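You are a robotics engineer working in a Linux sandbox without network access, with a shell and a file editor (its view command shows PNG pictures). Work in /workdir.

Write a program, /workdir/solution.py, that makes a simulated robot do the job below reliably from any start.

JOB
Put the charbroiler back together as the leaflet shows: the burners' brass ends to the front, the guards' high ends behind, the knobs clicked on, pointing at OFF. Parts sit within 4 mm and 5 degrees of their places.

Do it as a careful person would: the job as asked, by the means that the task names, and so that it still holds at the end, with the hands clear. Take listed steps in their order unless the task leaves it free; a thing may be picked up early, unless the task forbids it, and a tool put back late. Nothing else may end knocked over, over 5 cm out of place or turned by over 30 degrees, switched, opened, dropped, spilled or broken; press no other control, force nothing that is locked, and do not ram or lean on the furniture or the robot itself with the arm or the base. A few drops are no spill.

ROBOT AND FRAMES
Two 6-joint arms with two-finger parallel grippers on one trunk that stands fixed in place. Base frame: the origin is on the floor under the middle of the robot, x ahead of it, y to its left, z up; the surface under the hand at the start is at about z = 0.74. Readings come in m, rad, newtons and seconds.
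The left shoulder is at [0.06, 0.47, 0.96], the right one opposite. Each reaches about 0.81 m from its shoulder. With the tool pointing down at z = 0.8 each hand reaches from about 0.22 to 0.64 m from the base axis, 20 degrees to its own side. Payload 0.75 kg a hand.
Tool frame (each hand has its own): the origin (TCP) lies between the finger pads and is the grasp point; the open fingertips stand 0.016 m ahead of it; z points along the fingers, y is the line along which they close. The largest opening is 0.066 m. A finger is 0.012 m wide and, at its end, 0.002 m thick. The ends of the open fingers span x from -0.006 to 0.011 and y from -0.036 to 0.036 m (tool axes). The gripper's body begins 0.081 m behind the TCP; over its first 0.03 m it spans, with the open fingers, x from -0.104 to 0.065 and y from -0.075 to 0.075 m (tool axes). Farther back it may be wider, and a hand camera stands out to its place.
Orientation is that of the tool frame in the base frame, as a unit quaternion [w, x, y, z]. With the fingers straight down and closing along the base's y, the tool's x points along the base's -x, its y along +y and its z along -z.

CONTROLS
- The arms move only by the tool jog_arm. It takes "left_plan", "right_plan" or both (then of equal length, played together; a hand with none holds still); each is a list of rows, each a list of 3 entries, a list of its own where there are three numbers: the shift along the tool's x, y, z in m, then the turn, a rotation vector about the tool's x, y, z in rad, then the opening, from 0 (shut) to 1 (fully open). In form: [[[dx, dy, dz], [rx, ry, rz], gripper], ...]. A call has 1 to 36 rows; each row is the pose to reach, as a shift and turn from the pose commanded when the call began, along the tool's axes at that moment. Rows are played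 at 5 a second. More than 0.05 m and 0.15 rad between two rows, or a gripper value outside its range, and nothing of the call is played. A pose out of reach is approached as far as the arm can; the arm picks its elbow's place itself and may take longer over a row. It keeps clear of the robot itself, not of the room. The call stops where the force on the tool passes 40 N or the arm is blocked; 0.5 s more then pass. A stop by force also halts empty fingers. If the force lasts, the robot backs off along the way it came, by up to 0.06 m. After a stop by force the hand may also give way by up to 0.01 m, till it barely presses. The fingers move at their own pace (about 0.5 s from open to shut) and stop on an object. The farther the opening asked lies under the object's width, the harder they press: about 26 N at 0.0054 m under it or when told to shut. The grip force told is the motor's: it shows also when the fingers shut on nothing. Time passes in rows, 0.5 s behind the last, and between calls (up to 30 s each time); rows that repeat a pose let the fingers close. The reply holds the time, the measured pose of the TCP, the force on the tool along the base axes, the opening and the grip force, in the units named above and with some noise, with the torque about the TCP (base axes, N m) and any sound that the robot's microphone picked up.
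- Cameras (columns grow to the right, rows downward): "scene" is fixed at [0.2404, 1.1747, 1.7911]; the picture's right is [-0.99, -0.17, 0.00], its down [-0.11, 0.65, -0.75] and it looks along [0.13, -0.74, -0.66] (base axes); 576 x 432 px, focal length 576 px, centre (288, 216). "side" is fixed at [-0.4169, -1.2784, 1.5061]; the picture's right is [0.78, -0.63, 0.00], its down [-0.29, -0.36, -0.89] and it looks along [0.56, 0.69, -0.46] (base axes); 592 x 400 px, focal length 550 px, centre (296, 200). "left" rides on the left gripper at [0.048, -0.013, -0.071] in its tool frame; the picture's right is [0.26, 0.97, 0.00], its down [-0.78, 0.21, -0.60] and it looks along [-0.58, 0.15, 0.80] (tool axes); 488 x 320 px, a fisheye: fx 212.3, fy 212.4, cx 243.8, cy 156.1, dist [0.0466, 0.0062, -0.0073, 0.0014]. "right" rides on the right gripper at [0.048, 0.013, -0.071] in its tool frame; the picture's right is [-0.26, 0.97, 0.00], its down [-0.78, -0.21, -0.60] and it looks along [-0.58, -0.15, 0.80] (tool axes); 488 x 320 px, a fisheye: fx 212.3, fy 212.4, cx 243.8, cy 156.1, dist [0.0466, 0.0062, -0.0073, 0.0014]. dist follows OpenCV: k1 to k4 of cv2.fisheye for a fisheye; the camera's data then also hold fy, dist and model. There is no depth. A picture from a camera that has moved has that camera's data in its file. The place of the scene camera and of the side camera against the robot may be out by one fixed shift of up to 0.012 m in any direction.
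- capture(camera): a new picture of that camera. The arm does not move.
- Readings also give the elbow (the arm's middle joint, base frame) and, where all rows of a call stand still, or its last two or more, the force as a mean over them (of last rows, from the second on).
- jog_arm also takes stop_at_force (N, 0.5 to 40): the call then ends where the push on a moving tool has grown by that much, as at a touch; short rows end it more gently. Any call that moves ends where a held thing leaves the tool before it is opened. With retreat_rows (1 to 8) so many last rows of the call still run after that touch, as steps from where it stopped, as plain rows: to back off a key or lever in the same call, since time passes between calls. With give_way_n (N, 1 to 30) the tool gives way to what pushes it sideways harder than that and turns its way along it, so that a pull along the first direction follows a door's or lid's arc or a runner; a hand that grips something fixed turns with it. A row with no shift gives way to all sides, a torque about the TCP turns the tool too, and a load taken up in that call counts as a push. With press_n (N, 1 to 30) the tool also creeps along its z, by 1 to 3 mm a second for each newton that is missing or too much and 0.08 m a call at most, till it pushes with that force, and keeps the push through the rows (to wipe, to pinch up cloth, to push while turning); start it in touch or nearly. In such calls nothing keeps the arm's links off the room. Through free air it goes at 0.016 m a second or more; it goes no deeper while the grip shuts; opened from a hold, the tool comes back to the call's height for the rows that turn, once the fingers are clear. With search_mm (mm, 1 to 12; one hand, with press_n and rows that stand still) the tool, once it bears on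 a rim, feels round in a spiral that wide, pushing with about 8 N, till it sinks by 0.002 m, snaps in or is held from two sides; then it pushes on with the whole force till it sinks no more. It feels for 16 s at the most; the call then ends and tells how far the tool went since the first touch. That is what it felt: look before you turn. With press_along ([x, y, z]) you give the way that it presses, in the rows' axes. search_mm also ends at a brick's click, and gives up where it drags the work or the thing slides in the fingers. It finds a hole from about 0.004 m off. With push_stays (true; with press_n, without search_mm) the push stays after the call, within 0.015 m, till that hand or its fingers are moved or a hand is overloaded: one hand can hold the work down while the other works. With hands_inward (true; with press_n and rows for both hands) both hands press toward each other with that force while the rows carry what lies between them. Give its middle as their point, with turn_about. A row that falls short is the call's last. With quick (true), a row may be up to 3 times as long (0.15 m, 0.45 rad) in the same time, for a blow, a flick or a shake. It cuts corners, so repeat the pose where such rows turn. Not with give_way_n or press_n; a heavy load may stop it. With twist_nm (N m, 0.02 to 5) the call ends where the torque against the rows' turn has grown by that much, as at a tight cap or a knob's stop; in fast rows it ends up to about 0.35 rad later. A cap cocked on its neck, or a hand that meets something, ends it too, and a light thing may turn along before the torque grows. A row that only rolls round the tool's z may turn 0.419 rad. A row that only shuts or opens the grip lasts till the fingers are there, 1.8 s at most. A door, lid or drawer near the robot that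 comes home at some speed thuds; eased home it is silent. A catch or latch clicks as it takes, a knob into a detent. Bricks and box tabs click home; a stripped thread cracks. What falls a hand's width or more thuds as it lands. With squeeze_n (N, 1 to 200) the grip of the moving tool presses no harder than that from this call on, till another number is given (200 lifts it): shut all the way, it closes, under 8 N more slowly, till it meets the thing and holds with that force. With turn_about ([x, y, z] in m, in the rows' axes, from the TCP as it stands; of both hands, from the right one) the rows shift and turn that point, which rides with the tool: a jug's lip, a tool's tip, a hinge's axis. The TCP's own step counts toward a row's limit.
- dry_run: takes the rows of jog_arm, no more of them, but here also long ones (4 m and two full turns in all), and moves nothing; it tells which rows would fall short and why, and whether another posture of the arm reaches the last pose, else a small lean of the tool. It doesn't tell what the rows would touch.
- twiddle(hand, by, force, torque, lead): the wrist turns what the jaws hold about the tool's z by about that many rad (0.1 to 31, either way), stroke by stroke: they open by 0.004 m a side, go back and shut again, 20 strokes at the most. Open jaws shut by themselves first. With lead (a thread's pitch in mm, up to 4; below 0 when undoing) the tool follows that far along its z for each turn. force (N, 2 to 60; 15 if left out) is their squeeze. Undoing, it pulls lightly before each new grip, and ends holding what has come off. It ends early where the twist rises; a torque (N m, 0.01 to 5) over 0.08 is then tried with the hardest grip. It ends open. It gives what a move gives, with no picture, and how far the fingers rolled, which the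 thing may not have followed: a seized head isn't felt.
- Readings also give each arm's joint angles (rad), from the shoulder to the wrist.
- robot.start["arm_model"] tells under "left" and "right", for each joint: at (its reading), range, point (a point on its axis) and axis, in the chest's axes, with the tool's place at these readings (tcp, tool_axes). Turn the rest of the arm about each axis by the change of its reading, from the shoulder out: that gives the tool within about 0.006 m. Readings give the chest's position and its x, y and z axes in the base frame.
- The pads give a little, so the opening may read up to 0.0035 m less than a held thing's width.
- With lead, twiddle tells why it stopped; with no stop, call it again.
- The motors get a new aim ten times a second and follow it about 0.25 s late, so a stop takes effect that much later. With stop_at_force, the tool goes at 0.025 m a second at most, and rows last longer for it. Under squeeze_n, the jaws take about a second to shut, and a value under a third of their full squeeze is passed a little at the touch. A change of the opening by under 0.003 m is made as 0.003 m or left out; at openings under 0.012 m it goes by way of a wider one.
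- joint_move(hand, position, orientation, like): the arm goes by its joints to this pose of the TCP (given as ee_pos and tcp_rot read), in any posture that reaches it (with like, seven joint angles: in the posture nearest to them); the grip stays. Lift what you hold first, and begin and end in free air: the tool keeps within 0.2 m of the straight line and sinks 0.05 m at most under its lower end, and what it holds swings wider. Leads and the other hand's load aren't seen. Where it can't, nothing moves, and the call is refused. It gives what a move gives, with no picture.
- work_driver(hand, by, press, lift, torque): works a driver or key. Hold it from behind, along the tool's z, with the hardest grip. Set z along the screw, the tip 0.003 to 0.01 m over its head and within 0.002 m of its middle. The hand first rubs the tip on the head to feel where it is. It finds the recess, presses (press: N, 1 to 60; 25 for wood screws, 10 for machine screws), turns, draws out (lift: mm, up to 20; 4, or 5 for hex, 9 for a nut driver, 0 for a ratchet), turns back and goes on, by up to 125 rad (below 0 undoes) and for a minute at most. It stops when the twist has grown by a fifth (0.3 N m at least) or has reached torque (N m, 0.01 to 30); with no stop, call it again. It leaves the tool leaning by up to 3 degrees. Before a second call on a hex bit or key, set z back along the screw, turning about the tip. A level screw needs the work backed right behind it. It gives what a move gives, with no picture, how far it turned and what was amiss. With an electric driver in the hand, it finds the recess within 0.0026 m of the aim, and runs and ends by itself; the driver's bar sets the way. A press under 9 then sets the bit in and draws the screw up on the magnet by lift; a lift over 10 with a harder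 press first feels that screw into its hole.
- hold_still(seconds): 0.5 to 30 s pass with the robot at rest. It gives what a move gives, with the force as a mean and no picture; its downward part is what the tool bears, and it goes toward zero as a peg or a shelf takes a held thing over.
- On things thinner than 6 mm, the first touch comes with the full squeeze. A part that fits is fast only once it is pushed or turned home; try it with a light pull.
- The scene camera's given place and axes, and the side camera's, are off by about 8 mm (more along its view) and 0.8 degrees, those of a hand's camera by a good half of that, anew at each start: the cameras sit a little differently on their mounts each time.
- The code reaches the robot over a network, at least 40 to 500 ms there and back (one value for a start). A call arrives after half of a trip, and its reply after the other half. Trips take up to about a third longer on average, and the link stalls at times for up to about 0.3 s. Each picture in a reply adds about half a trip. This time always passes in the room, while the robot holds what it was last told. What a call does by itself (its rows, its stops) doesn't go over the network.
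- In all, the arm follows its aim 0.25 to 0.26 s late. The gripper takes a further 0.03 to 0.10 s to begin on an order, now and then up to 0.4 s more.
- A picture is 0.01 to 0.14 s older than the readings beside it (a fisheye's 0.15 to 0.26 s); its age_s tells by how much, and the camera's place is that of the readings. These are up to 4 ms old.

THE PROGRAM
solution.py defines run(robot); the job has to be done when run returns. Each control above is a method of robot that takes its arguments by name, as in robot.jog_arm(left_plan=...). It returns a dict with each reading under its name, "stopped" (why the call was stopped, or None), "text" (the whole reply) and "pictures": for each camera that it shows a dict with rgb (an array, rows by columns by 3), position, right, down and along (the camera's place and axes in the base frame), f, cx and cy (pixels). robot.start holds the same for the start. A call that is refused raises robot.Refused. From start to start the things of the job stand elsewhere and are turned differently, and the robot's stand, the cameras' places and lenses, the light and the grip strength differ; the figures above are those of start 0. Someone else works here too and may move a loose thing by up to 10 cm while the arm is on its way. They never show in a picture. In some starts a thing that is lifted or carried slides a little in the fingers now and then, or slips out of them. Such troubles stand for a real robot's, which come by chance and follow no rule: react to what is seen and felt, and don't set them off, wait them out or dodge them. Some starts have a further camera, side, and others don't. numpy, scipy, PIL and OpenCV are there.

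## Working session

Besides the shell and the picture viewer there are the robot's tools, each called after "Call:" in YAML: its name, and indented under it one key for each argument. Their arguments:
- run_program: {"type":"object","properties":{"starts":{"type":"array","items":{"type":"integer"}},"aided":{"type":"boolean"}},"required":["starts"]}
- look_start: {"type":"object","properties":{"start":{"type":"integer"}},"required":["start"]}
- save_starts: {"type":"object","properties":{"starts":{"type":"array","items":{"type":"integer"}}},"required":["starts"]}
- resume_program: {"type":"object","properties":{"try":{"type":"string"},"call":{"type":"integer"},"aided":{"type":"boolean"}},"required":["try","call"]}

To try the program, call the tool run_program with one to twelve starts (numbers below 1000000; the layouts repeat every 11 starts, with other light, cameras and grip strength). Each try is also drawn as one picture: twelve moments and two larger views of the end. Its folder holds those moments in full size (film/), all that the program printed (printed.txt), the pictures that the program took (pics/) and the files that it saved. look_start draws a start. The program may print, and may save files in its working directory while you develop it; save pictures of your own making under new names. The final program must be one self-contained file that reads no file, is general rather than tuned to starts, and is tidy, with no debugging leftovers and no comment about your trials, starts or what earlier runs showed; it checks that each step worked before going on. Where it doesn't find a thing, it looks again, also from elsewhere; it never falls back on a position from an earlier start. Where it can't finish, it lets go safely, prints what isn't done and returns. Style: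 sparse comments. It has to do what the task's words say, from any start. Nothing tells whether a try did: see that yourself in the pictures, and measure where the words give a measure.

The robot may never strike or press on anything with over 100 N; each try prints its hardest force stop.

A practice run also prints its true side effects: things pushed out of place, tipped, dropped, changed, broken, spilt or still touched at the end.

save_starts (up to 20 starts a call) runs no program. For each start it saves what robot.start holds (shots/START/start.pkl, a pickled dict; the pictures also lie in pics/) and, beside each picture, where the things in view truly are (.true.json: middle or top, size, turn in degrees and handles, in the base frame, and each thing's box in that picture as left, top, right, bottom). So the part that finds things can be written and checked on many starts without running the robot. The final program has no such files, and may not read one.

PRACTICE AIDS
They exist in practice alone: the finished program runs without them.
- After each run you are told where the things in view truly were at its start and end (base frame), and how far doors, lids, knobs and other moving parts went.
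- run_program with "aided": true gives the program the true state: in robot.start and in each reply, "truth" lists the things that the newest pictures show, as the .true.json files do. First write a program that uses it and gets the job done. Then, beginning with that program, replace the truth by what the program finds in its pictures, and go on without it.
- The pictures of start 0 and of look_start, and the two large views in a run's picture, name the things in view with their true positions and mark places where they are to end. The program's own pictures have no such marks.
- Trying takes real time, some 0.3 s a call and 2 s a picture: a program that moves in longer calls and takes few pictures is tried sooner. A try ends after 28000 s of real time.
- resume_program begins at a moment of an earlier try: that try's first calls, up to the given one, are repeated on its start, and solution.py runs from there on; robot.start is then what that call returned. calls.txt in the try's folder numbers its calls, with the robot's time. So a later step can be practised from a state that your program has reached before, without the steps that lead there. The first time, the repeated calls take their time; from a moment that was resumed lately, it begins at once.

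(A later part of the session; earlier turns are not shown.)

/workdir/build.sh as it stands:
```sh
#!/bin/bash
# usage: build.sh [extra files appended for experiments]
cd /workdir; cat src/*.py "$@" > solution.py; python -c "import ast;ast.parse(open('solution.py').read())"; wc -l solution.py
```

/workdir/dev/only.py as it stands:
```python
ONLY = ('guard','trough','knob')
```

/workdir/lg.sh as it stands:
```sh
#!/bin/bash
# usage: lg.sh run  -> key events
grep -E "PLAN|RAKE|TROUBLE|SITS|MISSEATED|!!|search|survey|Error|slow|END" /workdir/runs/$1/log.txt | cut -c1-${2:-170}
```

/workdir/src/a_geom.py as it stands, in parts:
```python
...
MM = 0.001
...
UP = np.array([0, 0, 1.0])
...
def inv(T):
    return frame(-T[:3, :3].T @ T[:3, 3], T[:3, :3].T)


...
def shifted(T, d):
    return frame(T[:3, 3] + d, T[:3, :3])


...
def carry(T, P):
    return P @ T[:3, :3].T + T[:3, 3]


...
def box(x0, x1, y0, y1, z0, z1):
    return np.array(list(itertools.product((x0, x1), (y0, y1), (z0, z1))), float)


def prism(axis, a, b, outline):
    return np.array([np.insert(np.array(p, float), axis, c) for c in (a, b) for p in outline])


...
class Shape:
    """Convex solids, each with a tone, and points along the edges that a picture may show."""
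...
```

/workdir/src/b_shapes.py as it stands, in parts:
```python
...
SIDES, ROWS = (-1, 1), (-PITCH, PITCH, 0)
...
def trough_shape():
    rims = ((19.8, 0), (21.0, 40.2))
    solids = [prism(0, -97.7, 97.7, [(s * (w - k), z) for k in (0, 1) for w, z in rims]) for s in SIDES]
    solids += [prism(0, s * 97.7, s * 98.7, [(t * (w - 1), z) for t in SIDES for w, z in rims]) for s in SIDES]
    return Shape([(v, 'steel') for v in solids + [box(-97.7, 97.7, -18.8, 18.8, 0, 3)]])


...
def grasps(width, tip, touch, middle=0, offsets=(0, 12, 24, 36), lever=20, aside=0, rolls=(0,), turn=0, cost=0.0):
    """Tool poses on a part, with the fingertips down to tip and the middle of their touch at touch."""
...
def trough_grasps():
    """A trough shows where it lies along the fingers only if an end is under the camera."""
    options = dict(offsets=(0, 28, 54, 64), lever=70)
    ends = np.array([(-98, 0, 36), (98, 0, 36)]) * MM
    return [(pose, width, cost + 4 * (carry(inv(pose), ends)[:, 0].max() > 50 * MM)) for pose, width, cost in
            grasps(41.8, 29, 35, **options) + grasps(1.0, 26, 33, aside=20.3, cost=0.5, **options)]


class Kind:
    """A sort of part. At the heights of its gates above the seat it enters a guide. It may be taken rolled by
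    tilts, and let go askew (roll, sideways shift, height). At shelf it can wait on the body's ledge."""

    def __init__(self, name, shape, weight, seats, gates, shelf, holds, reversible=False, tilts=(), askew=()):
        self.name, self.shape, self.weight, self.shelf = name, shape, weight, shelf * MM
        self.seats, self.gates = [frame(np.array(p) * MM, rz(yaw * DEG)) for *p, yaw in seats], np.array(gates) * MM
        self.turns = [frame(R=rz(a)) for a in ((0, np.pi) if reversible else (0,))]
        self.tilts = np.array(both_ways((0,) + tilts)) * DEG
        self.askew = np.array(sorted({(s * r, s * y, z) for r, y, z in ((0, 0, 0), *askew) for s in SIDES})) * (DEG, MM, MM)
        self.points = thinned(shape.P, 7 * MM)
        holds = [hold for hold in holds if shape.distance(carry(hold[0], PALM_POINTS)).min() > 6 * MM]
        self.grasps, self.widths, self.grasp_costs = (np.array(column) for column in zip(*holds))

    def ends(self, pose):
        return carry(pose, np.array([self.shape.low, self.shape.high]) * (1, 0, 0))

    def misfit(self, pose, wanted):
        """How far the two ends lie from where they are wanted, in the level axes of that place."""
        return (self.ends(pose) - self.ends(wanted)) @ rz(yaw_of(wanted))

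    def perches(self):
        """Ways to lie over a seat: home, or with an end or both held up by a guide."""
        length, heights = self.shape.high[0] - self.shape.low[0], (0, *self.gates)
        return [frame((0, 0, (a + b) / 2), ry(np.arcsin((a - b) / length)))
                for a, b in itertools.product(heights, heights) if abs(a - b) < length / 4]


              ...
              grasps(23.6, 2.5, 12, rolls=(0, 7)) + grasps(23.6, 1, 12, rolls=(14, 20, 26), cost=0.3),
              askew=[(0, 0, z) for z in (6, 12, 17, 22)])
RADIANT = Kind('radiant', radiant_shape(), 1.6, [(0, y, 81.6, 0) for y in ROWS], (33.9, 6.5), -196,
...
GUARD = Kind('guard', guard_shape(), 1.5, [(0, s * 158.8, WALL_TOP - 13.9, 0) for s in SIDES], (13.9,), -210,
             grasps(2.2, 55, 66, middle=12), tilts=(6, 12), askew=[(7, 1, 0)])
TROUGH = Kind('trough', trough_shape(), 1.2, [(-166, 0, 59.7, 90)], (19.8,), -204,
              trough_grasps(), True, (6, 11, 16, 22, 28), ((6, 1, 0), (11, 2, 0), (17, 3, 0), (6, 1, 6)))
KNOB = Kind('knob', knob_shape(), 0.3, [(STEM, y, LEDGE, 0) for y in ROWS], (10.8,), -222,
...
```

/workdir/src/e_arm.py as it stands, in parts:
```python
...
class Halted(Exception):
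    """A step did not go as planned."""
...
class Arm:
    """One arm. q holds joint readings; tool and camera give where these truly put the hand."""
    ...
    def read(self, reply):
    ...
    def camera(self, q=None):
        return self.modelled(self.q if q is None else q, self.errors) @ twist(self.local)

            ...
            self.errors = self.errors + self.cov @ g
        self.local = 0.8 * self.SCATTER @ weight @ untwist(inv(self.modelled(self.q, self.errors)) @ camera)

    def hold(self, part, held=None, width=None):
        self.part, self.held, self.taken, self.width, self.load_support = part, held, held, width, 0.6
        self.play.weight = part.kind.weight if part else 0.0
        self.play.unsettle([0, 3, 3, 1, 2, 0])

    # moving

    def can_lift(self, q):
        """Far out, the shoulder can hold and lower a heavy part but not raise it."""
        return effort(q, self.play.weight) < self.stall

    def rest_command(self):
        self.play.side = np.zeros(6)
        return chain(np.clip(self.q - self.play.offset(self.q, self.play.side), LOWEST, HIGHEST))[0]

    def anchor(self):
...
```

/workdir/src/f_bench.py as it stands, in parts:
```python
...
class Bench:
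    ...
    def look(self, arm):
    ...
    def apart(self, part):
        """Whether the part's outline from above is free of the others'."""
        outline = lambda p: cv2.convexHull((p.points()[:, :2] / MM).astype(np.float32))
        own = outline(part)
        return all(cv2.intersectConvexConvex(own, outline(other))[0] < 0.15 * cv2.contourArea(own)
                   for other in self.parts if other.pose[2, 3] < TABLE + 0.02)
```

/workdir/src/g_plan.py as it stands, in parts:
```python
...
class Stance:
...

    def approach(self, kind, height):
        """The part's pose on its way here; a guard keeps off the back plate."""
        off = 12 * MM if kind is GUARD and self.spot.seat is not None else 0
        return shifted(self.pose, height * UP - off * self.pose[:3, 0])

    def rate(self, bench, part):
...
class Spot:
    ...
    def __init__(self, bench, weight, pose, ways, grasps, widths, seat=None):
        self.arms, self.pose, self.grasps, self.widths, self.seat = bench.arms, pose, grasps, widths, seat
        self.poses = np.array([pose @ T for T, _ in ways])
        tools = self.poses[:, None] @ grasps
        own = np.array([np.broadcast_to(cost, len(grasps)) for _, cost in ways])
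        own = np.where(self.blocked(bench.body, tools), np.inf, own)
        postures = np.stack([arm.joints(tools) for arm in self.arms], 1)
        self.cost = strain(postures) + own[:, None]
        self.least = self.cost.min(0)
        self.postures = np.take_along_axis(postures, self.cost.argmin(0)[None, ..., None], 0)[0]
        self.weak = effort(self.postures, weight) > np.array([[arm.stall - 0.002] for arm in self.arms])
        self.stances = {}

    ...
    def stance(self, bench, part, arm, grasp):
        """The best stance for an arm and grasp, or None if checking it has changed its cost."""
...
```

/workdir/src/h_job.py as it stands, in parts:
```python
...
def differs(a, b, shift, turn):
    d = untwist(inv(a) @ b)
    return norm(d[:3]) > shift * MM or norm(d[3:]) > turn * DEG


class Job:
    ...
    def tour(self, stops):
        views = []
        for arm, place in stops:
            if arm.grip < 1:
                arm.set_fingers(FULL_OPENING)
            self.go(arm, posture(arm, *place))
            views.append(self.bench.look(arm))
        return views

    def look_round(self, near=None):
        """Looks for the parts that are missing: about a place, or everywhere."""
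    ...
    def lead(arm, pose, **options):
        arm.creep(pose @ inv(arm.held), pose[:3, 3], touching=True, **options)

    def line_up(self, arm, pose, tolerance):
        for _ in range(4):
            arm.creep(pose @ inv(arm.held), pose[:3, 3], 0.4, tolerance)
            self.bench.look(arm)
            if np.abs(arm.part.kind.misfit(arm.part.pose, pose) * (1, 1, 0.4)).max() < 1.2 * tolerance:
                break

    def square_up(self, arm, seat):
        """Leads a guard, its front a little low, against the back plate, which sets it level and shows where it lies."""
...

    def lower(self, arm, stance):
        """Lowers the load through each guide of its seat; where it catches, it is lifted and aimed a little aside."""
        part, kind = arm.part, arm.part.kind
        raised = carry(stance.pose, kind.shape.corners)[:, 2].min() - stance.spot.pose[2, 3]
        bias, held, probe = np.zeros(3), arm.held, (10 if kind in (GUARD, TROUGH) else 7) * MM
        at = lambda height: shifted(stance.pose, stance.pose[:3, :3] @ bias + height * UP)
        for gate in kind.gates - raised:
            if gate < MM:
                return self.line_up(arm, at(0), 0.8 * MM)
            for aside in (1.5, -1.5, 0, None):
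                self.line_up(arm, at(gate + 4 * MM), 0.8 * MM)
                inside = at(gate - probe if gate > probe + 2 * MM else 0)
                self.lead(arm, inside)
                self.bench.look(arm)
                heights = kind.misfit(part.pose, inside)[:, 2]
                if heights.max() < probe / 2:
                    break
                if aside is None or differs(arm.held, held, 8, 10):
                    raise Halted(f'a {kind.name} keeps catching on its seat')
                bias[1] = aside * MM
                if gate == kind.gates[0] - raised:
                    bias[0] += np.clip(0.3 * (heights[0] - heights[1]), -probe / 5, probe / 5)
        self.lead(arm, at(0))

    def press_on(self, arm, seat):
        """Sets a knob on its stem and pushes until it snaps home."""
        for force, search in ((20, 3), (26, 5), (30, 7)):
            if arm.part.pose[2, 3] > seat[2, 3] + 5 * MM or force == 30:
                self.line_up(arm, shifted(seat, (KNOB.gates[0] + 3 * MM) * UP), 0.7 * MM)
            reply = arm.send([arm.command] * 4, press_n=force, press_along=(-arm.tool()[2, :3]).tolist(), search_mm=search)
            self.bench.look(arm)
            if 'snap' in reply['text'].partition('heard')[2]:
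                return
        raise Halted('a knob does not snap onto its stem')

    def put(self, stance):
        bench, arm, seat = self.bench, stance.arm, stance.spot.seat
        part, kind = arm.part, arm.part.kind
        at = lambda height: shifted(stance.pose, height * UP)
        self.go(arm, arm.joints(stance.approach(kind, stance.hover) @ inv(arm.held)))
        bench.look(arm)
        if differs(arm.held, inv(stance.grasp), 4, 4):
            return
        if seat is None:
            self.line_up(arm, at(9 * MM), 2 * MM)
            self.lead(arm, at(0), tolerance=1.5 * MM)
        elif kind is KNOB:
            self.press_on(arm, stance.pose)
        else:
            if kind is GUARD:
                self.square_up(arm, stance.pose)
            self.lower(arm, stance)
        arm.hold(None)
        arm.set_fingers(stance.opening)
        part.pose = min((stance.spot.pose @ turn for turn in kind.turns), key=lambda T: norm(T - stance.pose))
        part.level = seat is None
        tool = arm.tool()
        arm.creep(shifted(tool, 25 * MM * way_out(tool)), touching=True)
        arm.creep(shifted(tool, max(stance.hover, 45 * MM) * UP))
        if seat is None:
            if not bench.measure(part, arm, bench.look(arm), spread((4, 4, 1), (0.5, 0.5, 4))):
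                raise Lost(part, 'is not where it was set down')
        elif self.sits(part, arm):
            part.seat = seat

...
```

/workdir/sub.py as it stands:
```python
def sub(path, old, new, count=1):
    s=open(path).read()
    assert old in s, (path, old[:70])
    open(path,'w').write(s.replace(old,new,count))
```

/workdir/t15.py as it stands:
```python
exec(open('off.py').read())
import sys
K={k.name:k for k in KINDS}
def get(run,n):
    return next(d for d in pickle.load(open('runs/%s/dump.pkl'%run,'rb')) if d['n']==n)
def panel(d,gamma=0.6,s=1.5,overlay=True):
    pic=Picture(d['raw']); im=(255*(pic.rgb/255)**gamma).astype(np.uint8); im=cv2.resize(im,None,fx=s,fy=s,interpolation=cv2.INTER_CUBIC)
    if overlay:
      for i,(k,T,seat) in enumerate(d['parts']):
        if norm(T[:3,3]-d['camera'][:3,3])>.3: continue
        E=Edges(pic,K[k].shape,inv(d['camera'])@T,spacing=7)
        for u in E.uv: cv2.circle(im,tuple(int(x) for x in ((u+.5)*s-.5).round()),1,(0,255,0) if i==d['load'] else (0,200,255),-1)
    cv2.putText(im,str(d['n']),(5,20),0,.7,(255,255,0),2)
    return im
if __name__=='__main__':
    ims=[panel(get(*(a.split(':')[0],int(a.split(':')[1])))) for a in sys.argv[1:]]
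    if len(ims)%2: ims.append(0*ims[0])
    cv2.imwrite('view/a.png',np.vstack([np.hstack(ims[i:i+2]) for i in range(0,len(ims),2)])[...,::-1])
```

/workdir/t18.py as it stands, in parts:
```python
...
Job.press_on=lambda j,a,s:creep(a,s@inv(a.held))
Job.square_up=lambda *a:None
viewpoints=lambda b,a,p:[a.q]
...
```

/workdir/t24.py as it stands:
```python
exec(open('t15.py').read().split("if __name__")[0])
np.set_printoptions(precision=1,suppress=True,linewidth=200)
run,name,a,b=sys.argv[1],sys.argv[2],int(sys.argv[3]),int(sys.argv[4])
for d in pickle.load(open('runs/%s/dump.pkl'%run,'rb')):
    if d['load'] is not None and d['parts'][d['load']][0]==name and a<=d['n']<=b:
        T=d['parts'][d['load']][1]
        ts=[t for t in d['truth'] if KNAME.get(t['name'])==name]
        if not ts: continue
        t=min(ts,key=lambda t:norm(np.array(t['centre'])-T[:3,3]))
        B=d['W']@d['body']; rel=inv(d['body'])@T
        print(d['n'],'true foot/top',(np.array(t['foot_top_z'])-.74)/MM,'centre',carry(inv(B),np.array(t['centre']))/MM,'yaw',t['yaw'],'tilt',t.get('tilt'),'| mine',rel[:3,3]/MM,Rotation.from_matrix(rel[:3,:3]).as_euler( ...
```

```bash
cd /workdir && cat > e1.py <<'EOF'
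from sub import sub
B,G,H='src/b_shapes.py','src/g_plan.py','src/h_job.py'
sub(B,'''    rims = ((19.8, 0), (21.0, 40.2))
    solids = [prism(0, -97.7, 97.7, [(s * (w - k), z) for k in (0, 1) for w, z in rims]) for s in SIDES]
    solids += [prism(0, s * 97.7, s * 98.7, [(t * (w - 1), z) for t in SIDES for w, z in rims]) for s in SIDES]
    return Shape([(v, 'steel') for v in solids + [box(-97.7, 97.7, -18.8, 18.8, 0, 3)]])
''','''    solids = [box(-100, 100, s * 20, s * 22, 0, 40) for s in SIDES] + [box(s * 98, s * 100, -20, 20, 0, 40) for s in SIDES]
    return Shape([(v, 'steel') for v in solids + [box(-98, 98, -20, 20, 0, 2)]])
''')
sub(B,'''    """A trough shows where it lies along the fingers only if an end is under the camera."""
    options = dict(offsets=(0, 28, 54, 64), lever=70)
    ends = np.array([(-98, 0, 36), (98, 0, 36)]) * MM
    return [(pose, width, cost + 4 * (carry(inv(pose), ends)[:, 0].max() > 50 * MM)) for pose, width, cost in
            grasps(41.8, 29, 35, **options) + grasps(1.0, 26, 33, aside=20.3, cost=0.5, **options)]
''','''    """A trough is taken by a wall. It shows where it lies along the fingers only if an end is under the camera."""
    ends = np.array([(-98, 0, 36), (98, 0, 36)]) * MM
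    return [(pose, width, cost + 4 * (carry(inv(pose), ends)[:, 0].max() > 50 * MM))
            for pose, width, cost in grasps(2.0, 26, 33, offsets=(0, 28, 54, 64), lever=70, aside=21)]
''')
sub(B,'''    """A sort of part. At the heights of its gates above the seat it enters a guide. It may be taken rolled by
    tilts, and let go askew (roll, sideways shift, height). At shelf it can wait on the body's ledge."""

    def __init__(self, name, shape, weight, seats, gates, shelf, holds, reversible=False, tilts=(), askew=()):
        self.name, self.shape, self.weight, self.shelf = name, shape, weight, shelf * MM
''','''    """A sort of part. At the heights of its gates above the seat it enters a guide; on its way down it keeps a berth
    to the front. It may be taken rolled by tilts, and let go askew (roll, sideways shift, height). At shelf it can
    wait on the body's ledge."""

    def __init__(self, name, shape, weight, seats, gates, shelf, holds, reversible=False, tilts=(), askew=((0, 0, 0),), berth=0):
        self.name, self.shape, self.weight, self.shelf, self.berth = name, shape, weight, shelf * MM, berth * MM
''')
sub(B,"for r, y, z in ((0, 0, 0), *askew) for s","for r, y, z in askew for s")
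sub(B,"askew=[(0, 0, z) for z in (6, 12, 17, 22)])","askew=[(0, 0, z) for z in (0, 6, 12, 17, 22)])")
sub(B,"tilts=(6, 12), askew=[(7, 1, 0)])","tilts=(6, 12), askew=[(6, 0.7, 0)], berth=12)")
sub(B,'''TROUGH = Kind('trough', trough_shape(), 1.2, [(-166, 0, 59.7, 90)], (19.8,), -204,
              trough_grasps(), True, (6, 11, 16, 22, 28), ((6, 1, 0), (11, 2, 0), (17, 3, 0), (6, 1, 6)))''',
'''TROUGH = Kind('trough', trough_shape(), 1.2, [(-166, 0, 59.7, 90)], (40.1, 19.8), -204,
              trough_grasps(), True, (6, 11, 16, 22, 28), askew=[(0, 0, 0), (5, 1, 0)], berth=5)''')
sub(G,'''    def approach(self, kind, height):
        """The part's pose on its way here; a guard keeps off the back plate."""
        off = 12 * MM if kind is GUARD and self.spot.seat is not None else 0
        return shifted(self.pose, height * UP - off * self.pose[:3, 0])
''','''    def approach(self, kind, height):
        """The part's pose on its way down to here."""
        berth = kind.berth if self.spot.seat is not None and height > 26 * MM else 0
        return shifted(self.pose, height * UP - berth * self.spot.back)
''')
sub(G,'''        self.poses = np.array([pose @ T for T, _ in ways])
''','''        self.poses, self.back = np.array([pose @ T for T, _ in ways]), bench.body[:3, 0]
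''')
s=open(H).read()
a=s.index("    def lower(self"); b=s.index("    def press_on(")
s=s[:a]+'''    def hang(self, arm, stance):
        """Sets the raised leg of a tilted guard on its wall, and slides it across until it drops astride."""
        axes = stance.spot.pose[:3, :3] * (1, np.sign(stance.pose[2, 1]), 1)
        at = lambda *offset: shifted(stance.pose, axes @ offset * MM)
        self.square_up(arm, at(0, -4, 0))
        for pose in (at(3, -4, 18), at(2.5, -4, 7.5), at(2.5, 4, 7.5), at(3, 2, 1)):
            self.lead(arm, pose)
        self.bench.look(arm)
        if GUARD.misfit(arm.part.pose, stance.pose)[:, 2].max() > 7 * MM:
            raise Halted('a guard caught on its wall')
        self.lead(arm, at(1.5, 0, -1))

    def lower(self, arm, stance):
        """Lowers the load through each guide of its seat; where it catches, it is lifted and aimed a little aside."""
        part, kind = arm.part, arm.part.kind
        raised = carry(stance.pose, kind.shape.corners)[:, 2].min() - stance.spot.pose[2, 3]
        bias, held, probe = np.zeros(3), arm.held, (9 if kind is TROUGH else 7) * MM
        at = lambda height: shifted(stance.approach(kind, height), stance.pose[:3, :3] @ bias)
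        for gate in kind.gates - raised:
            if gate < MM:
                return self.line_up(arm, at(0), 0.8 * MM)
            for aside in (1.5, -1.5, 0, None):
                self.line_up(arm, at(gate + 4 * MM), 0.8 * MM)
                inside = at(gate - probe if gate > probe + 2 * MM else 0)
                self.lead(arm, inside)
                self.bench.look(arm)
                heights = kind.misfit(part.pose, inside)[:, 2]
                if heights.max() < probe / 2 and not arm.wrenched():
                    break
                if aside is None or differs(arm.held, held, 8, 10):
                    raise Halted(f'a {kind.name} keeps catching on its seat')
                bias[1] = aside * MM
                if gate == kind.gates[0] - raised or kind is TROUGH:
                    bias[0] += np.clip(0.3 * (heights[0] - heights[1]), -probe / 5, probe / 5)
        self.lead(arm, at(0))

'''+s[b:]
open(H,'w').write(s)
sub(H,'''        else:
            if kind is GUARD:
                self.square_up(arm, stance.pose)
            self.lower(arm, stance)
''','''        elif kind is GUARD:
            self.hang(arm, stance)
        else:
            self.lower(arm, stance)
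''')
sub(H,'''            self.bench.look(arm)
            if np.abs(arm.part.kind.misfit''','''            self.bench.look(arm)
            if arm.wrenched():
                raise Halted(f'a {arm.part.kind.name} met something on its way')
            if np.abs(arm.part.kind.misfit''')
sub('src/e_arm.py','''    # moving

''','''    def wrenched(self):
        """Whether something turns the load so hard that it pries the fingers apart."""
        return self.opening > self.width + 2.5 * MM

    # moving

''')
EOF
python3 e1.py && sed -i 's/Job.square_up=lambda \*a:None/Job.square_up=lambda *a:None; Arm.wrenched=lambda a:False/' t18.py && (OMP_NUM_THREADS=1 V=1 K="guard trough" python3 t18.py 2 3 4 5 6 7 > o1.txt 2>&1 & OMP_NUM_THREADS=1 V=1 K="guard trough" python3 t18.py 8 9 10 11 12 > o2.txt 2>&1; wait; cat o1.txt o2.txt | cut -c1-170)
```

```text
guard 0.45 0.62 cost 1.2 0.1s 1 l b0.94 p32 r0 o15 t0 y0 z0 op7.0 h50 | l b0.96 p32 r0 o15 t-6 y-1 z1 op7.0 h39 2
guard 0.45 0.49 cost 3.5 0.3s 0 l b1.31 p16 r0 o10 t0 y0 z0 op7.0 h50 | r b0.93 p24 r0 o14 t6 y1 z1 op7.0 h39 4
guard 0.33 -0.03 cost 0.8 0.1s 0 r b1.23 p24 r0 o14 t0 y0 z0 op7.0 h50 | r b0.93 p24 r0 o14 t6 y1 z1 op7.0 h39 2
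trough 0.63 -0.65 cost 0.7 0.2s 0 r b0.90 p-8 r0 o54 t0 y0 z0 op7.0 h50 | r b1.20 p-8 r0 o54 t0 y0 z0 op7.0 h54 2
2 gu1 gu4R gu1 tr1 | route 12 3s max 0.7 plan 1s max 0.3
guard 0.40 0.57 cost 1.0 0.1s 1 l b2.00 p16 r0 o14 t-6 y-6 z0 op7.0 h50 | l b0.93 p16 r0 o14 t-6 y-1 z1 op7.0 h39 2
guard 0.45 0.47 cost 3.2 0.3s 0 l b1.53 p8 r0 o11 t0 y0 z0 op7.0 h50 | r b1.00 p-16 r0 o14 t6 y1 z1 op7.0 h39 4
guard 0.31 -0.02 cost 0.6 0.2s 0 r b1.22 p-16 r0 o14 t0 y0 z0 op7.0 h50 | r b1.00 p-16 r0 o14 t6 y1 z1 op7.0 h39 2
trough 0.67 -0.59 cost 0.8 0.2s 0 r b1.01 p-16 r0 o53 t0 y0 z0 op7.0 h50 | r b1.49 p-16 r0 o53 t0 y0 z0 op7.0 h54 2
3 gu1 gu3R gu1 tr1 | route 12 4s max 1.3 plan 1s max 0.3
guard 0.52 0.56 cost 2.7 0.1s 1 l b1.82 p40 r0 o16 t-12 y-12 z1 op7.0 h50 | l b0.89 p40 r0 o16 t-6 y-1 z1 op7.0 h39 2
guard 0.51 0.44 cost 3.7 0.2s 0 l b1.00 p16 r0 o10 t0 y0 z0 op7.0 h50 | r b0.85 p-16 r0 o14 t6 y1 z1 op7.0 h39 4
guard 0.36 -0.02 cost 0.8 0.1s 0 r b1.11 p-16 r0 o14 t0 y0 z0 op7.0 h50 | r b0.85 p-16 r0 o14 t6 y1 z1 op7.0 h39 2
trough 0.44 -0.66 cost 0.6 0.2s 0 r b1.78 p0 r0 o-54 t0 y0 z0 op7.0 h50 | r b1.28 p0 r0 o-54 t0 y0 z0 op7.0 h54 2
4 gu3 gu4R gu1 tr1 | route 12 4s max 1.0 plan 1s max 0.2
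guard 0.46 0.55 cost 0.5 0.1s 1 l b1.73 p-8 r0 o13 t0 y0 z0 op7.0 h50 | l b0.90 p-8 r0 o13 t-6 y-1 z1 op7.0 h39 2
guard 0.44 0.67 cost 3.3 0.2s 0 l b1.54 p0 r0 o12 t0 y0 z0 op7.0 h50 | r b0.97 p-24 r0 o14 t6 y1 z1 op7.0 h39 4
guard 0.31 0.03 cost 0.8 0.2s 0 r b1.12 p-24 r0 o14 t0 y0 z0 op7.0 h50 | r b0.97 p-24 r0 o14 t6 y1 z1 op7.0 h39 2
trough 0.69 -0.55 cost 3.2 0.2s 0 r b0.80 p0 r0 o-54 t-22 y-12 z2 op7.0 h50 | r b0.99 p0 r0 o-54 t0 y0 z0 op7.0 h54 2
5 gu1 gu3R gu1 tr3 | route 12 4s max 1.4 plan 1s max 0.2
guard 0.41 0.48 cost 1.8 0.1s 1 l b2.03 p-16 r0 o14 t-6 y-6 z0 op7.0 h50 | l b0.87 p-16 r0 o14 t-6 y-1 z1 op7.0 h39 2
guard 0.42 0.54 cost 3.3 0.2s 0 l b1.51 p16 r0 o10 t0 y0 z0 op7.0 h50 | r b0.87 p-8 r0 o13 t6 y1 z1 op7.0 h39 4
guard 0.31 -0.02 cost 0.6 0.1s 0 r b1.07 p-8 r0 o13 t0 y0 z0 op7.0 h50 | r b0.87 p-8 r0 o13 t6 y1 z1 op7.0 h39 2
trough 0.61 -0.60 cost 0.6 0.2s 0 r b1.15 p0 r0 o54 t0 y0 z0 op7.0 h50 | r b1.25 p0 r0 o54 t0 y0 z0 op7.0 h54 2
6 gu2 gu3R gu1 tr1 | route 12 3s max 0.8 plan 1s max 0.2
guard 0.47 0.46 cost 4.0 0.2s 0 l b1.01 p32 r0 o9 t0 y0 z0 op7.0 h50 | r b1.02 p-16 r0 o14 t6 y1 z1 op7.0 h39 4
guard 0.36 -0.08 cost 0.6 0.1s 0 r b1.36 p-16 r0 o14 t0 y0 z0 op7.0 h50 | r b1.02 p-16 r0 o14 t6 y1 z1 op7.0 h39 2
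guard 0.57 0.37 cost 4.6 0.1s 1 l b1.68 p40 r0 o4 t12 y12 z1 op7.0 h50 | l b0.66 p40 r0 o4 t-6 y-1 z1 op7.0 h39 2
trough 0.59 -0.71 cost 0.6 0.2s 0 r b0.93 p0 r0 o54 t0 y0 z0 op7.0 h50 | r b1.09 p0 r0 o54 t0 y0 z0 op7.0 h54 2
7 gu4R gu1 gu5 tr1 | route 14 3s max 0.9 plan 1s max 0.2
guard 0.53 0.51 cost 1.4 0.1s 1 l b1.62 p-16 r0 o2 t0 y0 z0 op7.0 h50 | l b0.84 p-16 r0 o2 t-6 y-1 z1 op7.0 h39 2
guard 0.55 0.63 cost 3.6 0.3s 0 l b1.08 p0 r0 o12 t0 y0 z0 op7.0 h50 | r b0.94 p32 r0 o15 t6 y1 z1 op7.0 h39 4
guard 0.37 0.02 cost 1.1 0.1s 0 r b1.16 p32 r0 o15 t0 y0 z0 op7.0 h50 | r b0.94 p32 r0 o15 t6 y1 z1 op7.0 h39 2
trough 0.66 -0.49 cost 0.6 0.2s 0 r b1.14 p-8 r0 o54 t0 y0 z0 op7.0 h50 | r b0.99 p-8 r0 o54 t0 y0 z0 op7.0 h54 2
8 gu1 gu4R gu1 tr1 | route 12 3s max 0.7 plan 1s max 0.3
guard 0.48 0.50 cost 0.7 0.1s 1 l b1.65 p-8 r0 o13 t0 y0 z0 op7.0 h50 | l b0.84 p-8 r0 o13 t-6 y-1 z1 op7.0 h39 2
guard 0.57 0.56 cost 3.2 0.2s 0 l b0.98 p0 r0 o12 t0 y0 z0 op7.0 h50 | r b0.86 p16 r0 o14 t6 y1 z1 op7.0 h39 4
guard 0.32 0.00 cost 0.7 0.2s 0 r b1.01 p16 r0 o14 t0 y0 z0 op7.0 h50 | r b0.86 p16 r0 o14 t6 y1 z1 op7.0 h39 2
trough 0.68 -0.58 cost 0.8 0.2s 0 r b0.91 p-16 r0 o-53 t0 y0 z0 op7.0 h50 | r b1.29 p-16 r0 o-53 t0 y0 z0 op7.0 h54 2
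9 gu1 gu3R gu1 tr1 | route 12 3s max 0.9 plan 1s max 0.2
guard 0.38 0.47 cost 1.8 0.1s 1 l b2.15 p-16 r0 o14 t-6 y-6 z0 op7.0 h50 | l b0.87 p-16 r0 o14 t-6 y-1 z1 op7.0 h39 2
guard 0.50 0.57 cost 3.2 0.2s 0 l b1.21 p8 r0 o11 t0 y0 z0 op7.0 h50 | r b0.99 p-16 r0 o14 t6 y1 z1 op7.0 h39 4
guard 0.31 -0.03 cost 0.6 0.1s 0 r b1.22 p-16 r0 o14 t0 y0 z0 op7.0 h50 | r b0.99 p-16 r0 o14 t6 y1 z1 op7.0 h39 2
trough 0.53 -0.66 cost 0.6 0.2s 0 r b1.45 p0 r0 o-54 t0 y0 z0 op7.0 h50 | r b1.24 p0 r0 o-54 t0 y0 z0 op7.0 h54 2
10 gu2 gu3R gu1 tr1 | route 12 3s max 1.0 plan 1s max 0.2
guard 0.41 0.38 cost 2.7 0.1s 1 l b2.37 p40 r0 o16 t6 y6 z0 op7.0 h50 | l b0.86 p40 r0 o16 t-6 y-1 z1 op7.0 h39 2
guard 0.58 0.50 cost 3.6 0.2s 0 l b1.51 p-24 r0 o10 t0 y0 z0 op7.0 h50 | r b1.07 p-8 r0 o13 t6 y1 z1 op7.0 h39 4
guard 0.32 -0.10 cost 0.5 0.1s 0 r b1.36 p-8 r0 o13 t0 y0 z0 op7.0 h50 | r b1.07 p-8 r0 o13 t6 y1 z1 op7.0 h39 2
trough 0.55 -0.77 cost 0.6 0.2s 0 r b1.13 p0 r0 o54 t0 y0 z0 op7.0 h50 | r b1.62 p0 r0 o54 t0 y0 z0 op7.0 h54 2
11 gu3 gu4R gu0 tr1 | route 12 4s max 1.1 plan 1s max 0.2
guard 0.43 0.42 cost 2.6 0.1s 1 l b2.02 p24 r0 o14 t12 y12 z1 op7.0 h50 | l b0.84 p24 r0 o14 t-6 y-1 z1 op7.0 h39 2
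guard 0.36 0.53 cost 3.2 0.2s 0 l b1.75 p16 r0 o10 t0 y0 z0 op7.0 h50 | r b0.94 p-8 r0 o13 t6 y1 z1 op7.0 h39 4
guard 0.31 -0.07 cost 0.5 0.2s 0 r b1.29 p-8 r0 o13 t0 y0 z0 op7.0 h50 | r b0.94 p-8 r0 o13 t6 y1 z1 op7.0 h39 2
trough 0.62 -0.68 cost 0.8 0.2s 0 r b0.93 p-16 r0 o-53 t0 y0 z0 op7.0 h50 | r b1.64 p-16 r0 o-53 t0 y0 z0 op7.0 h54 2
12 gu3 gu3R gu0 tr1 | route 12 4s max 1.2 plan 1s max 0.2
```

```bash
cd /workdir
./build.sh dev/dbg.py dev/only.py
```

```text
2027 solution.py
```

Call:
run_program:
  starts: [14,20]
  aided: true

```text
start 14: the program ran to its end; ended at 618 s after 303 calls; force stops 0; side effects: none; picture: runs/023_start14/film.png
truly, at the start (base frame, m): tube burner middle [0.25, 0.279, 0.752], turned 4.0 degrees; flame radiant middle [0.479, 0.31, 0.753], turned -4.0 degrees; tube burner middle [0.338, 0.29, 0.752], turned 7.0 degrees; flame radiant middle [0.562, 0.313, 0.753], turned 3.0 degrees; tube burner middle [0.4, 0.328, 0.752], turned -5.0 degrees; flame radiant middle [0.7, 0.314, 0.753], turned -170.0 degrees; cast iron grate middle [0.246, -0.357, 0.752], turned 9.0 degrees; cast iron grate middle [0.382, -0.367, 0.752], turned 5.0 degrees; cast iron grate middle [0.475, -0.338, 0.752], turned 1.0 degrees; cast iron grate middle [0.586, -0.339, 0.752], turned -2.0 degrees; cast iron grate middle [0.75, -0.237, 0.752], turned -178.0 degrees; splash guard middle [0.456, 0.466, 0.781], turned -92.0 degrees; splash guard middle [0.403, 0.566, 0.781], turned -107.0 degrees; grease trough middle [0.67, -0.588, 0.76], turned -28.0 degrees; gas knob middle [0.287, -0.523, 0.755], turned 56.0 degrees; gas knob middle [0.362, -0.54, 0.755], turned -63.0 degrees
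truly, at the end (base frame, m): tube burner middle [0.25, 0.279, 0.752], turned 4.0 degrees; flame radiant middle [0.479, 0.31, 0.753], turned -4.0 degrees; tube burner middle [0.338, 0.29, 0.752], turned 7.0 degrees; flame radiant middle [0.562, 0.313, 0.753], turned 3.0 degrees; tube burner middle [0.4, 0.328, 0.752], turned -5.0 degrees; flame radiant middle [0.7, 0.314, 0.753], turned -170.0 degrees; cast iron grate middle [0.246, -0.357, 0.752], turned 9.0 degrees; cast iron grate middle [0.382, -0.367, 0.752], turned 5.0 degrees; cast iron grate middle [0.475, -0.338, 0.752], turned 1.0 degrees; cast iron grate middle [0.586, -0.339, 0.752], turned -2.0 degrees; cast iron grate middle [0.75, -0.237, 0.752], turned -178.0 degrees; splash guard middle [0.521, 0.139, 0.927], turned -90.0 degrees; splash guard middle [0.521, -0.179, 0.927], turned -90.0 degrees; grease trough middle [0.353, -0.022, 0.82], turned 90.0 degrees; gas knob middle [0.288, 0.08, 0.836], turned -91.0 degrees; gas knob middle [0.288, -0.12, 0.836], turned -90.0 degrees
a guard caught on its wall
seated 000213 calls 303 sim 618 cpu 97

start 20: the program ran to its end; ended at 600 s after 263 calls; force stops 0; side effects: none; picture: runs/023_start20/film.png
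truly, at the start (base frame, m): tube burner middle [0.259, 0.4, 0.752], turned 13.0 degrees; flame radiant middle [0.48, 0.339, 0.753], turned -1.0 degrees; tube burner middle [0.335, 0.333, 0.752], turned 2.0 degrees; flame radiant middle [0.556, 0.37, 0.753], turned -3.0 degrees; tube burner middle [0.4, 0.347, 0.752], turned -2.0 degrees; flame radiant middle [0.671, 0.358, 0.753], turned -3.0 degrees; cast iron grate middle [0.274, -0.329, 0.752], turned 1.0 degrees; cast iron grate middle [0.365, -0.306, 0.752], turned -5.0 degrees; cast iron grate middle [0.466, -0.286, 0.752], turned 4.0 degrees; cast iron grate middle [0.56, -0.31, 0.752], turned 0.0 degrees; cast iron grate middle [0.752, -0.357, 0.752], turned -88.0 degrees; splash guard middle [0.471, 0.527, 0.781], turned -91.0 degrees; splash guard middle [0.556, 0.594, 0.781], turned -81.0 degrees; grease trough middle [0.671, -0.553, 0.76], turned -131.0 degrees; gas knob middle [0.293, -0.532, 0.755], turned -43.0 degrees; gas knob middle [0.361, -0.515, 0.755], turned -108.0 degrees
truly, at the end (base frame, m): tube burner middle [0.259, 0.4, 0.752], turned 13.0 degrees; flame radiant middle [0.48, 0.339, 0.753], turned -1.0 degrees; tube burner middle [0.335, 0.333, 0.752], turned 2.0 degrees; flame radiant middle [0.556, 0.37, 0.753], turned -3.0 degrees; tube burner middle [0.4, 0.347, 0.752], turned -2.0 degrees; flame radiant middle [0.671, 0.358, 0.753], turned -3.0 degrees; cast iron grate middle [0.274, -0.329, 0.752], turned 1.0 degrees; cast iron grate middle [0.365, -0.306, 0.752], turned -5.0 degrees; cast iron grate middle [0.466, -0.286, 0.752], turned 4.0 degrees; cast iron grate middle [0.56, -0.31, 0.752], turned 0.0 degrees; cast iron grate middle [0.752, -0.357, 0.752], turned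 -88.0 degrees; splash guard middle [0.522, 0.189, 0.927], turned -90.0 degrees; splash guard middle [0.521, -0.129, 0.927], turned -90.0 degrees; grease trough middle [0.355, 0.032, 0.82], turned -90.0 degrees; gas knob middle [0.288, -0.07, 0.836], turned -91.0 degrees; gas knob middle [0.288, 0.13, 0.836], turned -89.0 degrees
seated 000213 calls 263 sim 600 cpu 91
```

```bash
cd /workdir && ./lg.sh 023_start14 140 | head -40; python3 t24.py 023_start14 guard 0 2000 | cut -c1-150;  python3 t24.py 023_start20 guard 0 2000 | cut -c1-150; python3 t24.py 023_start14 trough 0 2000 | cut -c1-150;  python3 t24.py 023_start20 trough 0 2000 | cut -c1-150
```

```text
  48 search 17 found; missing {} 
  48 survey {} body [526.3 -13.1] 0.36 cpu 56
  48 PLAN guard [460. 472. 740.] cost 1.5 0.1s seat 1 l p-16 r0 o14 w2 t0 z0 op7.0 h50 | l p-16 r0 o14 w2 t-6 z1 op7.0 h39
  63 PLAN guard [458. 473. 789.] cost 0.5 0.1s seat 1 l p-16 r0 o14 w2 t-6 z1 op7.0 h39
  80 SITS guard [0.6 0.8 0.  0.  0.  0.1] true-mine [ 1.  -0.9  2.1] yaw -0.0
  80 PLAN guard [406. 572. 740.] cost 3.2 0.2s seat 0 l p8 r0 o11 w2 t0 z0 op7.0 h50 | l p8 r0 o11 w2 t0 z0 op7.0 h50 | r p-16 r0 o14 w2 t0 
  92 PLAN guard [407. 573. 792.] cost 3.2 0.1s seat 0 l p8 r0 o11 w2 t0 z0 op7.0 h50 | r p-16 r0 o14 w2 t0 z0 op7.0 h50 | r p-16 r0 o14 w2 t
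 102 PLAN guard [317. -13. 820.] cost 0.6 0.2s seat 0 r p-16 r0 o14 w2 t0 z0 op7.0 h50 | r p-16 r0 o14 w2 t6 z1 op7.0 h39
 114 PLAN guard [315. -13. 859.] cost 1.2 0.1s seat None r p-16 r-0 o12 w2 t0 z0 op7.0 h50
 126 PLAN guard [319. -15. 820.] cost 0.6 0.2s seat 0 r p-16 r0 o14 w2 t0 z0 op7.0 h50 | r p-16 r0 o14 w2 t6 z1 op7.0 h39
 139 PLAN guard [320. -14. 871.] cost 0.4 0.1s seat 0 r p-16 r-0 o14 w2 t6 z1 op7.0 h39
 150 TROUBLE a guard caught on its wall
 151 PLAN guard [ 529. -170.  944.] cost 0.4 0.1s seat 0 r p-17 r3 o12 w2 t6 z1 op7.0 h39
 167 SITS guard [ 1.  -0.7  0.   0.   0.  -0.1] true-mine [0.6 0.2 2.1] yaw 0.1
 167 PLAN trough [ 681. -581.  740.] cost 0.8 0.2s seat 0 r p-16 r0 o53 w2 t0 z0 op7.0 h50 | r p-16 r0 o53 w2 t0 z0 op7.0 h54
 179 PLAN trough [ 679. -580.  789.] cost 0.0 0.1s seat 0 r p-21 r-0 o53 w2 t0 z0 op7.0 h54
 182 PLAN trough [354. -21. 843.] cost 0.2 0.2s seat 0 r p-30 r-1 o53 w2 t0 z0 op7.0 h54
 217 SITS trough [-0.4 -1.6  0.   0.   0.   0.1] true-mine [2.7 1.2 0.3] yaw -0.1
 217 PLAN knob [ 372. -535.  740.] cost 0.0 0.1s seat 0 r p8 r0 o-0 w11 t0 z0 op7.0 h50 | r p8 r0 o-0 w11 t0 z0 op7.0 h25
 230 PLAN knob [ 372. -536.  790.] cost 0.0 0.1s seat 0 r p8 r0 o0 w11 t0 z0 op7.0 h25
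 238 !! jog_arm stopped in row 4 (right hand): it sank and bears again, or is held from two sides; the commanded pose is now the measured on
 245 SITS knob [-0.4  0.3  0.   0.   0.   0.5] true-mine [ 1.2 -0.2  1.2] yaw -0.5
 245 PLAN knob [ 522. -554.  740.] cost 0.0 0.1s seat 2 r p0 r0 o0 w11 t0 z0 op7.0 h50 | r p0 r0 o0 w11 t0 z0 op7.0 h25
 258 PLAN knob [ 523. -553.  792.] cost 0.0 0.1s seat 2 r p1 r-0 o-2 w11 t0 z0 op7.0 h25
 267 !! jog_arm stopped in row 4 (right hand): it sank and bears again, or is held from two sides; the commanded pose is now the measured on
 274 SITS knob [-0.2 -0.1  0.   0.   0.   0.5] true: none near
 274 PLAN knob [ 297. -519.  740.] cost 1.5 0.1s seat 1 r p32 r0 o-0 w11 t0 z0 op7.0 h50 | r p32 r0 o-0 w11 t0 z0 op7.0 h25
 286 PLAN knob [ 297. -518.  790.] cost 0.9 0.1s seat 1 r p31 r-0 o-0 w11 t0 z0 op7.0 h25
 295 !! jog_arm stopped in row 4 (right hand): it sank and bears again, or is held from two sides; the commanded pose is now the measured on
 302 SITS knob [ 0.2 -0.2  0.   0.   0.  -0.8] true-mine [ 0.6 -0.6  1.2] yaw -0.2
 303 END sim 618 s cpu 97 s
63 true foot/top [ 46. 132.] centre [-65.4 485.7  89. ] yaw -91.0 tilt 1 | mine [-65.1 486.2  48.9] [-0.2 -0.  -0.9]
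65 true foot/top [178. 266.] centre [-14.4 163.7 222. ] yaw -90.0 tilt 6 | mine [-13.5 160.8 182.1] [-5.6  0.2  0.5]
68 true foot/top [172. 264.] centre [ -9.4 169.7 218. ] yaw -90.0 tilt 5 | mine [ -6.8 165.5 178.3] [-6.3 -2.6 -0.1]
74 true foot/top [148. 231.] centre [  2.6 159.7 189. ] yaw -90.0 tilt 3 | mine [  2.4 158.  149. ] [-3.7 -0.4  0.3]
92 true foot/top [ 52. 137.] centre [-113.4  585.7   95. ] yaw -107.0 tilt 1 | mine [-115.8  586.4   52.5] [  0.4  -0.5 -17.2]
95 true foot/top [132. 216.] centre [-209.4    0.7  174. ] yaw 0.0 tilt 1 | mine [-211.3   -0.   131.8] [ 0.7  0.2 89.8]
97 true foot/top [ 89. 173.] centre [-208.4    0.7  131. ] yaw 0.0 tilt 1 | mine [-209.3   -0.5   88.8] [ 0.4  0.1 89.6]
114 true foot/top [112. 195.] centre [-209.4    0.7  154. ] yaw 0.0 tilt 0 | mine [-211.3    1.   119.4] [ 0.4  0.8 89.4]
116 true foot/top [121. 205.] centre [-206.4   -1.3  163. ] yaw 0.0 tilt 0 | mine [-207.8    0.3  128.6] [-0.5  0.  89.8]
118 true foot/top [ 80. 162.] centre [-207.4   -2.3  121. ] yaw 1.0 tilt 0 | mine [-209.5   -1.4   87.1] [-0.5  0.3 90.4]
139 true foot/top [130. 214.] centre [-205.4    1.7  172. ] yaw 0.0 tilt 1 | mine [-206.6    0.2  131. ] [ 0.  -0.1 90.2]
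141 true foot/top [180. 265.] centre [ -10.4 -160.3  222. ] yaw -90.0 tilt 6 | mine [ -12.8 -155.3  182.3] [ 6.  -0.2  0. ]
144 true foot/top [173. 267.] centre [  -4.4 -171.3  220. ] yaw -90.0 tilt 7 | mine [  -5.9 -165.7  179.9] [ 6.8 -1.9  0. ]
150 true foot/top [158. 241.] centre [   1.6 -159.3  200. ] yaw -90.0 tilt 3 | mine [   2.1 -155.8  158.8] [ 3.9 -0.4 -0.4]
153 true foot/top [179. 267.] centre [ -11.4 -160.3  223. ] yaw -90.0 tilt 9 | mine [ -12.  -153.9  182.6] [ 8.5 -0.1  0.4]
155 true foot/top [176. 265.] centre [  -7.4 -170.3  220. ] yaw -90.0 tilt 7 | mine [  -7.1 -164.5  180.1] [ 7.  -1.6 -0.3]
161 true foot/top [146. 229.] centre [   2.6 -160.3  187. ] yaw -90.0 tilt 3 | mine [   1.9 -157.7  146.8] [ 3.6  0.  -0.2]
64 true foot/top [ 50. 135.] centre [-47.9 497.8  92. ] yaw -91.0 tilt 1 | mine [-47.6 498.3  49.8] [-0.  -0.2 -0.8]
66 true foot/top [183. 269.] centre [-15.8 163.8 226. ] yaw -90.0 tilt 6 | mine [-13.9 160.3 183.5] [-5.9  0.1 -0.3]
69 true foot/top [174. 269.] centre [ -8.8 170.8 221. ] yaw -90.0 tilt 7 | mine [ -5.7 166.  179.3] [-7.1 -2.  -0. ]
75 true foot/top [146. 230.] centre [  1.2 160.8 188. ] yaw -90.0 tilt 5 | mine [  3.9 158.  145.2] [-5.  -0.6 -0.1]
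95 true foot/top [ 52. 136.] centre [ 37.1 563.8  94. ] yaw -81.0 tilt 0 | mine [ 37.3 564.9  52. ] [-0.2 -0.5  9.2]
98 true foot/top [130. 213.] centre [-210.7   -2.3  172. ] yaw 0.0 tilt 1 | mine [-212.2    0.   129.4] [ 0.2 -0.2 89.8]
100 true foot/top [ 88. 171.] centre [-208.7   -2.3  129. ] yaw 0.0 tilt 1 | mine [-209.8    0.5   87.3] [ 0.2 -0.1 89.7]
119 true foot/top [131. 214.] centre [-207.7   -3.3  172. ] yaw 0.0 tilt 0 | mine [-208.6   -0.8  129.6] [-0.  -0.3 90.2]
123 true foot/top [180. 267.] centre [ -13.6 -163.2  223. ] yaw -90.0 tilt 5 | mine [ -13.3 -159.3  182.3] [ 5.3  0.4 -0.4]
125 true foot/top [173. 265.] centre [  -8.6 -170.2  219. ] yaw -90.0 tilt 6 | mine [  -6.4 -166.5  178. ] [ 5.6 -2.  -0.3]
131 true foot/top [146. 229.] centre [   1.4 -161.2  188. ] yaw -90.0 tilt 4 | mine [   3.1 -158.2  146.5] [ 3.7  0.1 -0.2]
179 true foot/top [39. 96.] centre [ 150.7 -568.3   68. ] yaw -27.0 tilt 5 | mine [ 148.9 -567.9   48.6] [ -0.4  -4.4 153.2]
182 true foot/top [ 85. 161.] centre [-171.4   -4.3  123. ] yaw 90.0 tilt 11 | mine [-172.    -6.5  103.1] [ -0.8  -9.8 -89.8]
184 true foot/top [111. 154.] centre [-170.4   -3.3  132. ] yaw 90.0 tilt 1 | mine [-171.5   -1.7  112.7] [ -0.3  -0.1 -90.2]
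189 true foot/top [100. 144.] centre [-171.4   -0.3  122. ] yaw 90.0 tilt 1 | mine [-172.     0.   103.8] [ -0.1  -0.  -89.7]
192 true foot/top [101. 144.] centre [-170.4   -0.3  123. ] yaw 90.0 tilt 1 | mine [-171.6    0.5  104. ] [ -0.2   0.1 -90. ]
194 true foot/top [ 88. 133.] centre [-171.4    0.7  110. ] yaw 90.0 tilt 1 | mine [-172.     1.5   91. ] [ -0.6  -0.2 -89.7]
198 true foot/top [ 80. 125.] centre [-166.4   -0.3  102. ] yaw 90.0 tilt 1 | mine [-166.8    0.4   83.3] [ -0.4  -0.1 -89.8]
201 true foot/top [ 80. 125.] centre [-165.4   -1.3  103. ] yaw 90.0 tilt 1 | mine [-166.1    0.    83.3] [ -0.4  -0.2 -90. ]
203 true foot/top [ 71. 115.] centre [-164.4    0.7   93. ] yaw 90.0 tilt 1 | mine [-165.3    3.3   74.2] [ -0.5   0.9 -89.5]
207 true foot/top [ 80. 126.] centre [-163.4   -3.3  103. ] yaw 89.0 tilt 2 | mine [-163.9   -1.2   83.7] [ -0.2  -0.  -90.1]
209 true foot/top [ 66. 113.] centre [-164.4   -1.3   90. ] yaw 90.0 tilt 2 | mine [-165.2    0.9   70.6] [ -0.5  -0.2 -89.6]
151 true foot/top [48. 93.] centre [ 152.6 -585.2   71. ] yaw -132.0 tilt 5 | mine [ 153.2 -585.8   50. ] [-5.5 -0.2 48.5]
154 true foot/top [108. 153.] centre [-173.7   -4.3  131. ] yaw -90.0 tilt 1 | mine [-174.8   -3.8  110.2] [ 1.1  0.8 90. ]
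157 true foot/top [103. 146.] centre [-170.7   -1.3  125. ] yaw -90.0 tilt 1 | mine [-171.6   -0.2  103.7] [ 0.4  0.4 90.1]
159 true foot/top [ 88. 132.] centre [-170.7   -0.3  110. ] yaw -90.0 tilt 1 | mine [-171.2    0.6   89.3] [ 0.9  0.8 90.1]
164 true foot/top [ 84. 126.] centre [-165.7   -2.3  105. ] yaw -90.0 tilt 1 | mine [-166.3   -1.4   84.2] [-0.1 -0.6 90. ]
169 true foot/top [ 84. 125.] centre [-164.7   -0.3  105. ] yaw -90.0 tilt 1 | mine [-165.9    0.6   84.3] [ 0.  -0.1 89.9]
171 true foot/top [ 67. 111.] centre [-165.7   -1.3   89. ] yaw -90.0 tilt 1 | mine [-167.6   -3.    68.6] [ 0.9  0.4 90.2]
```

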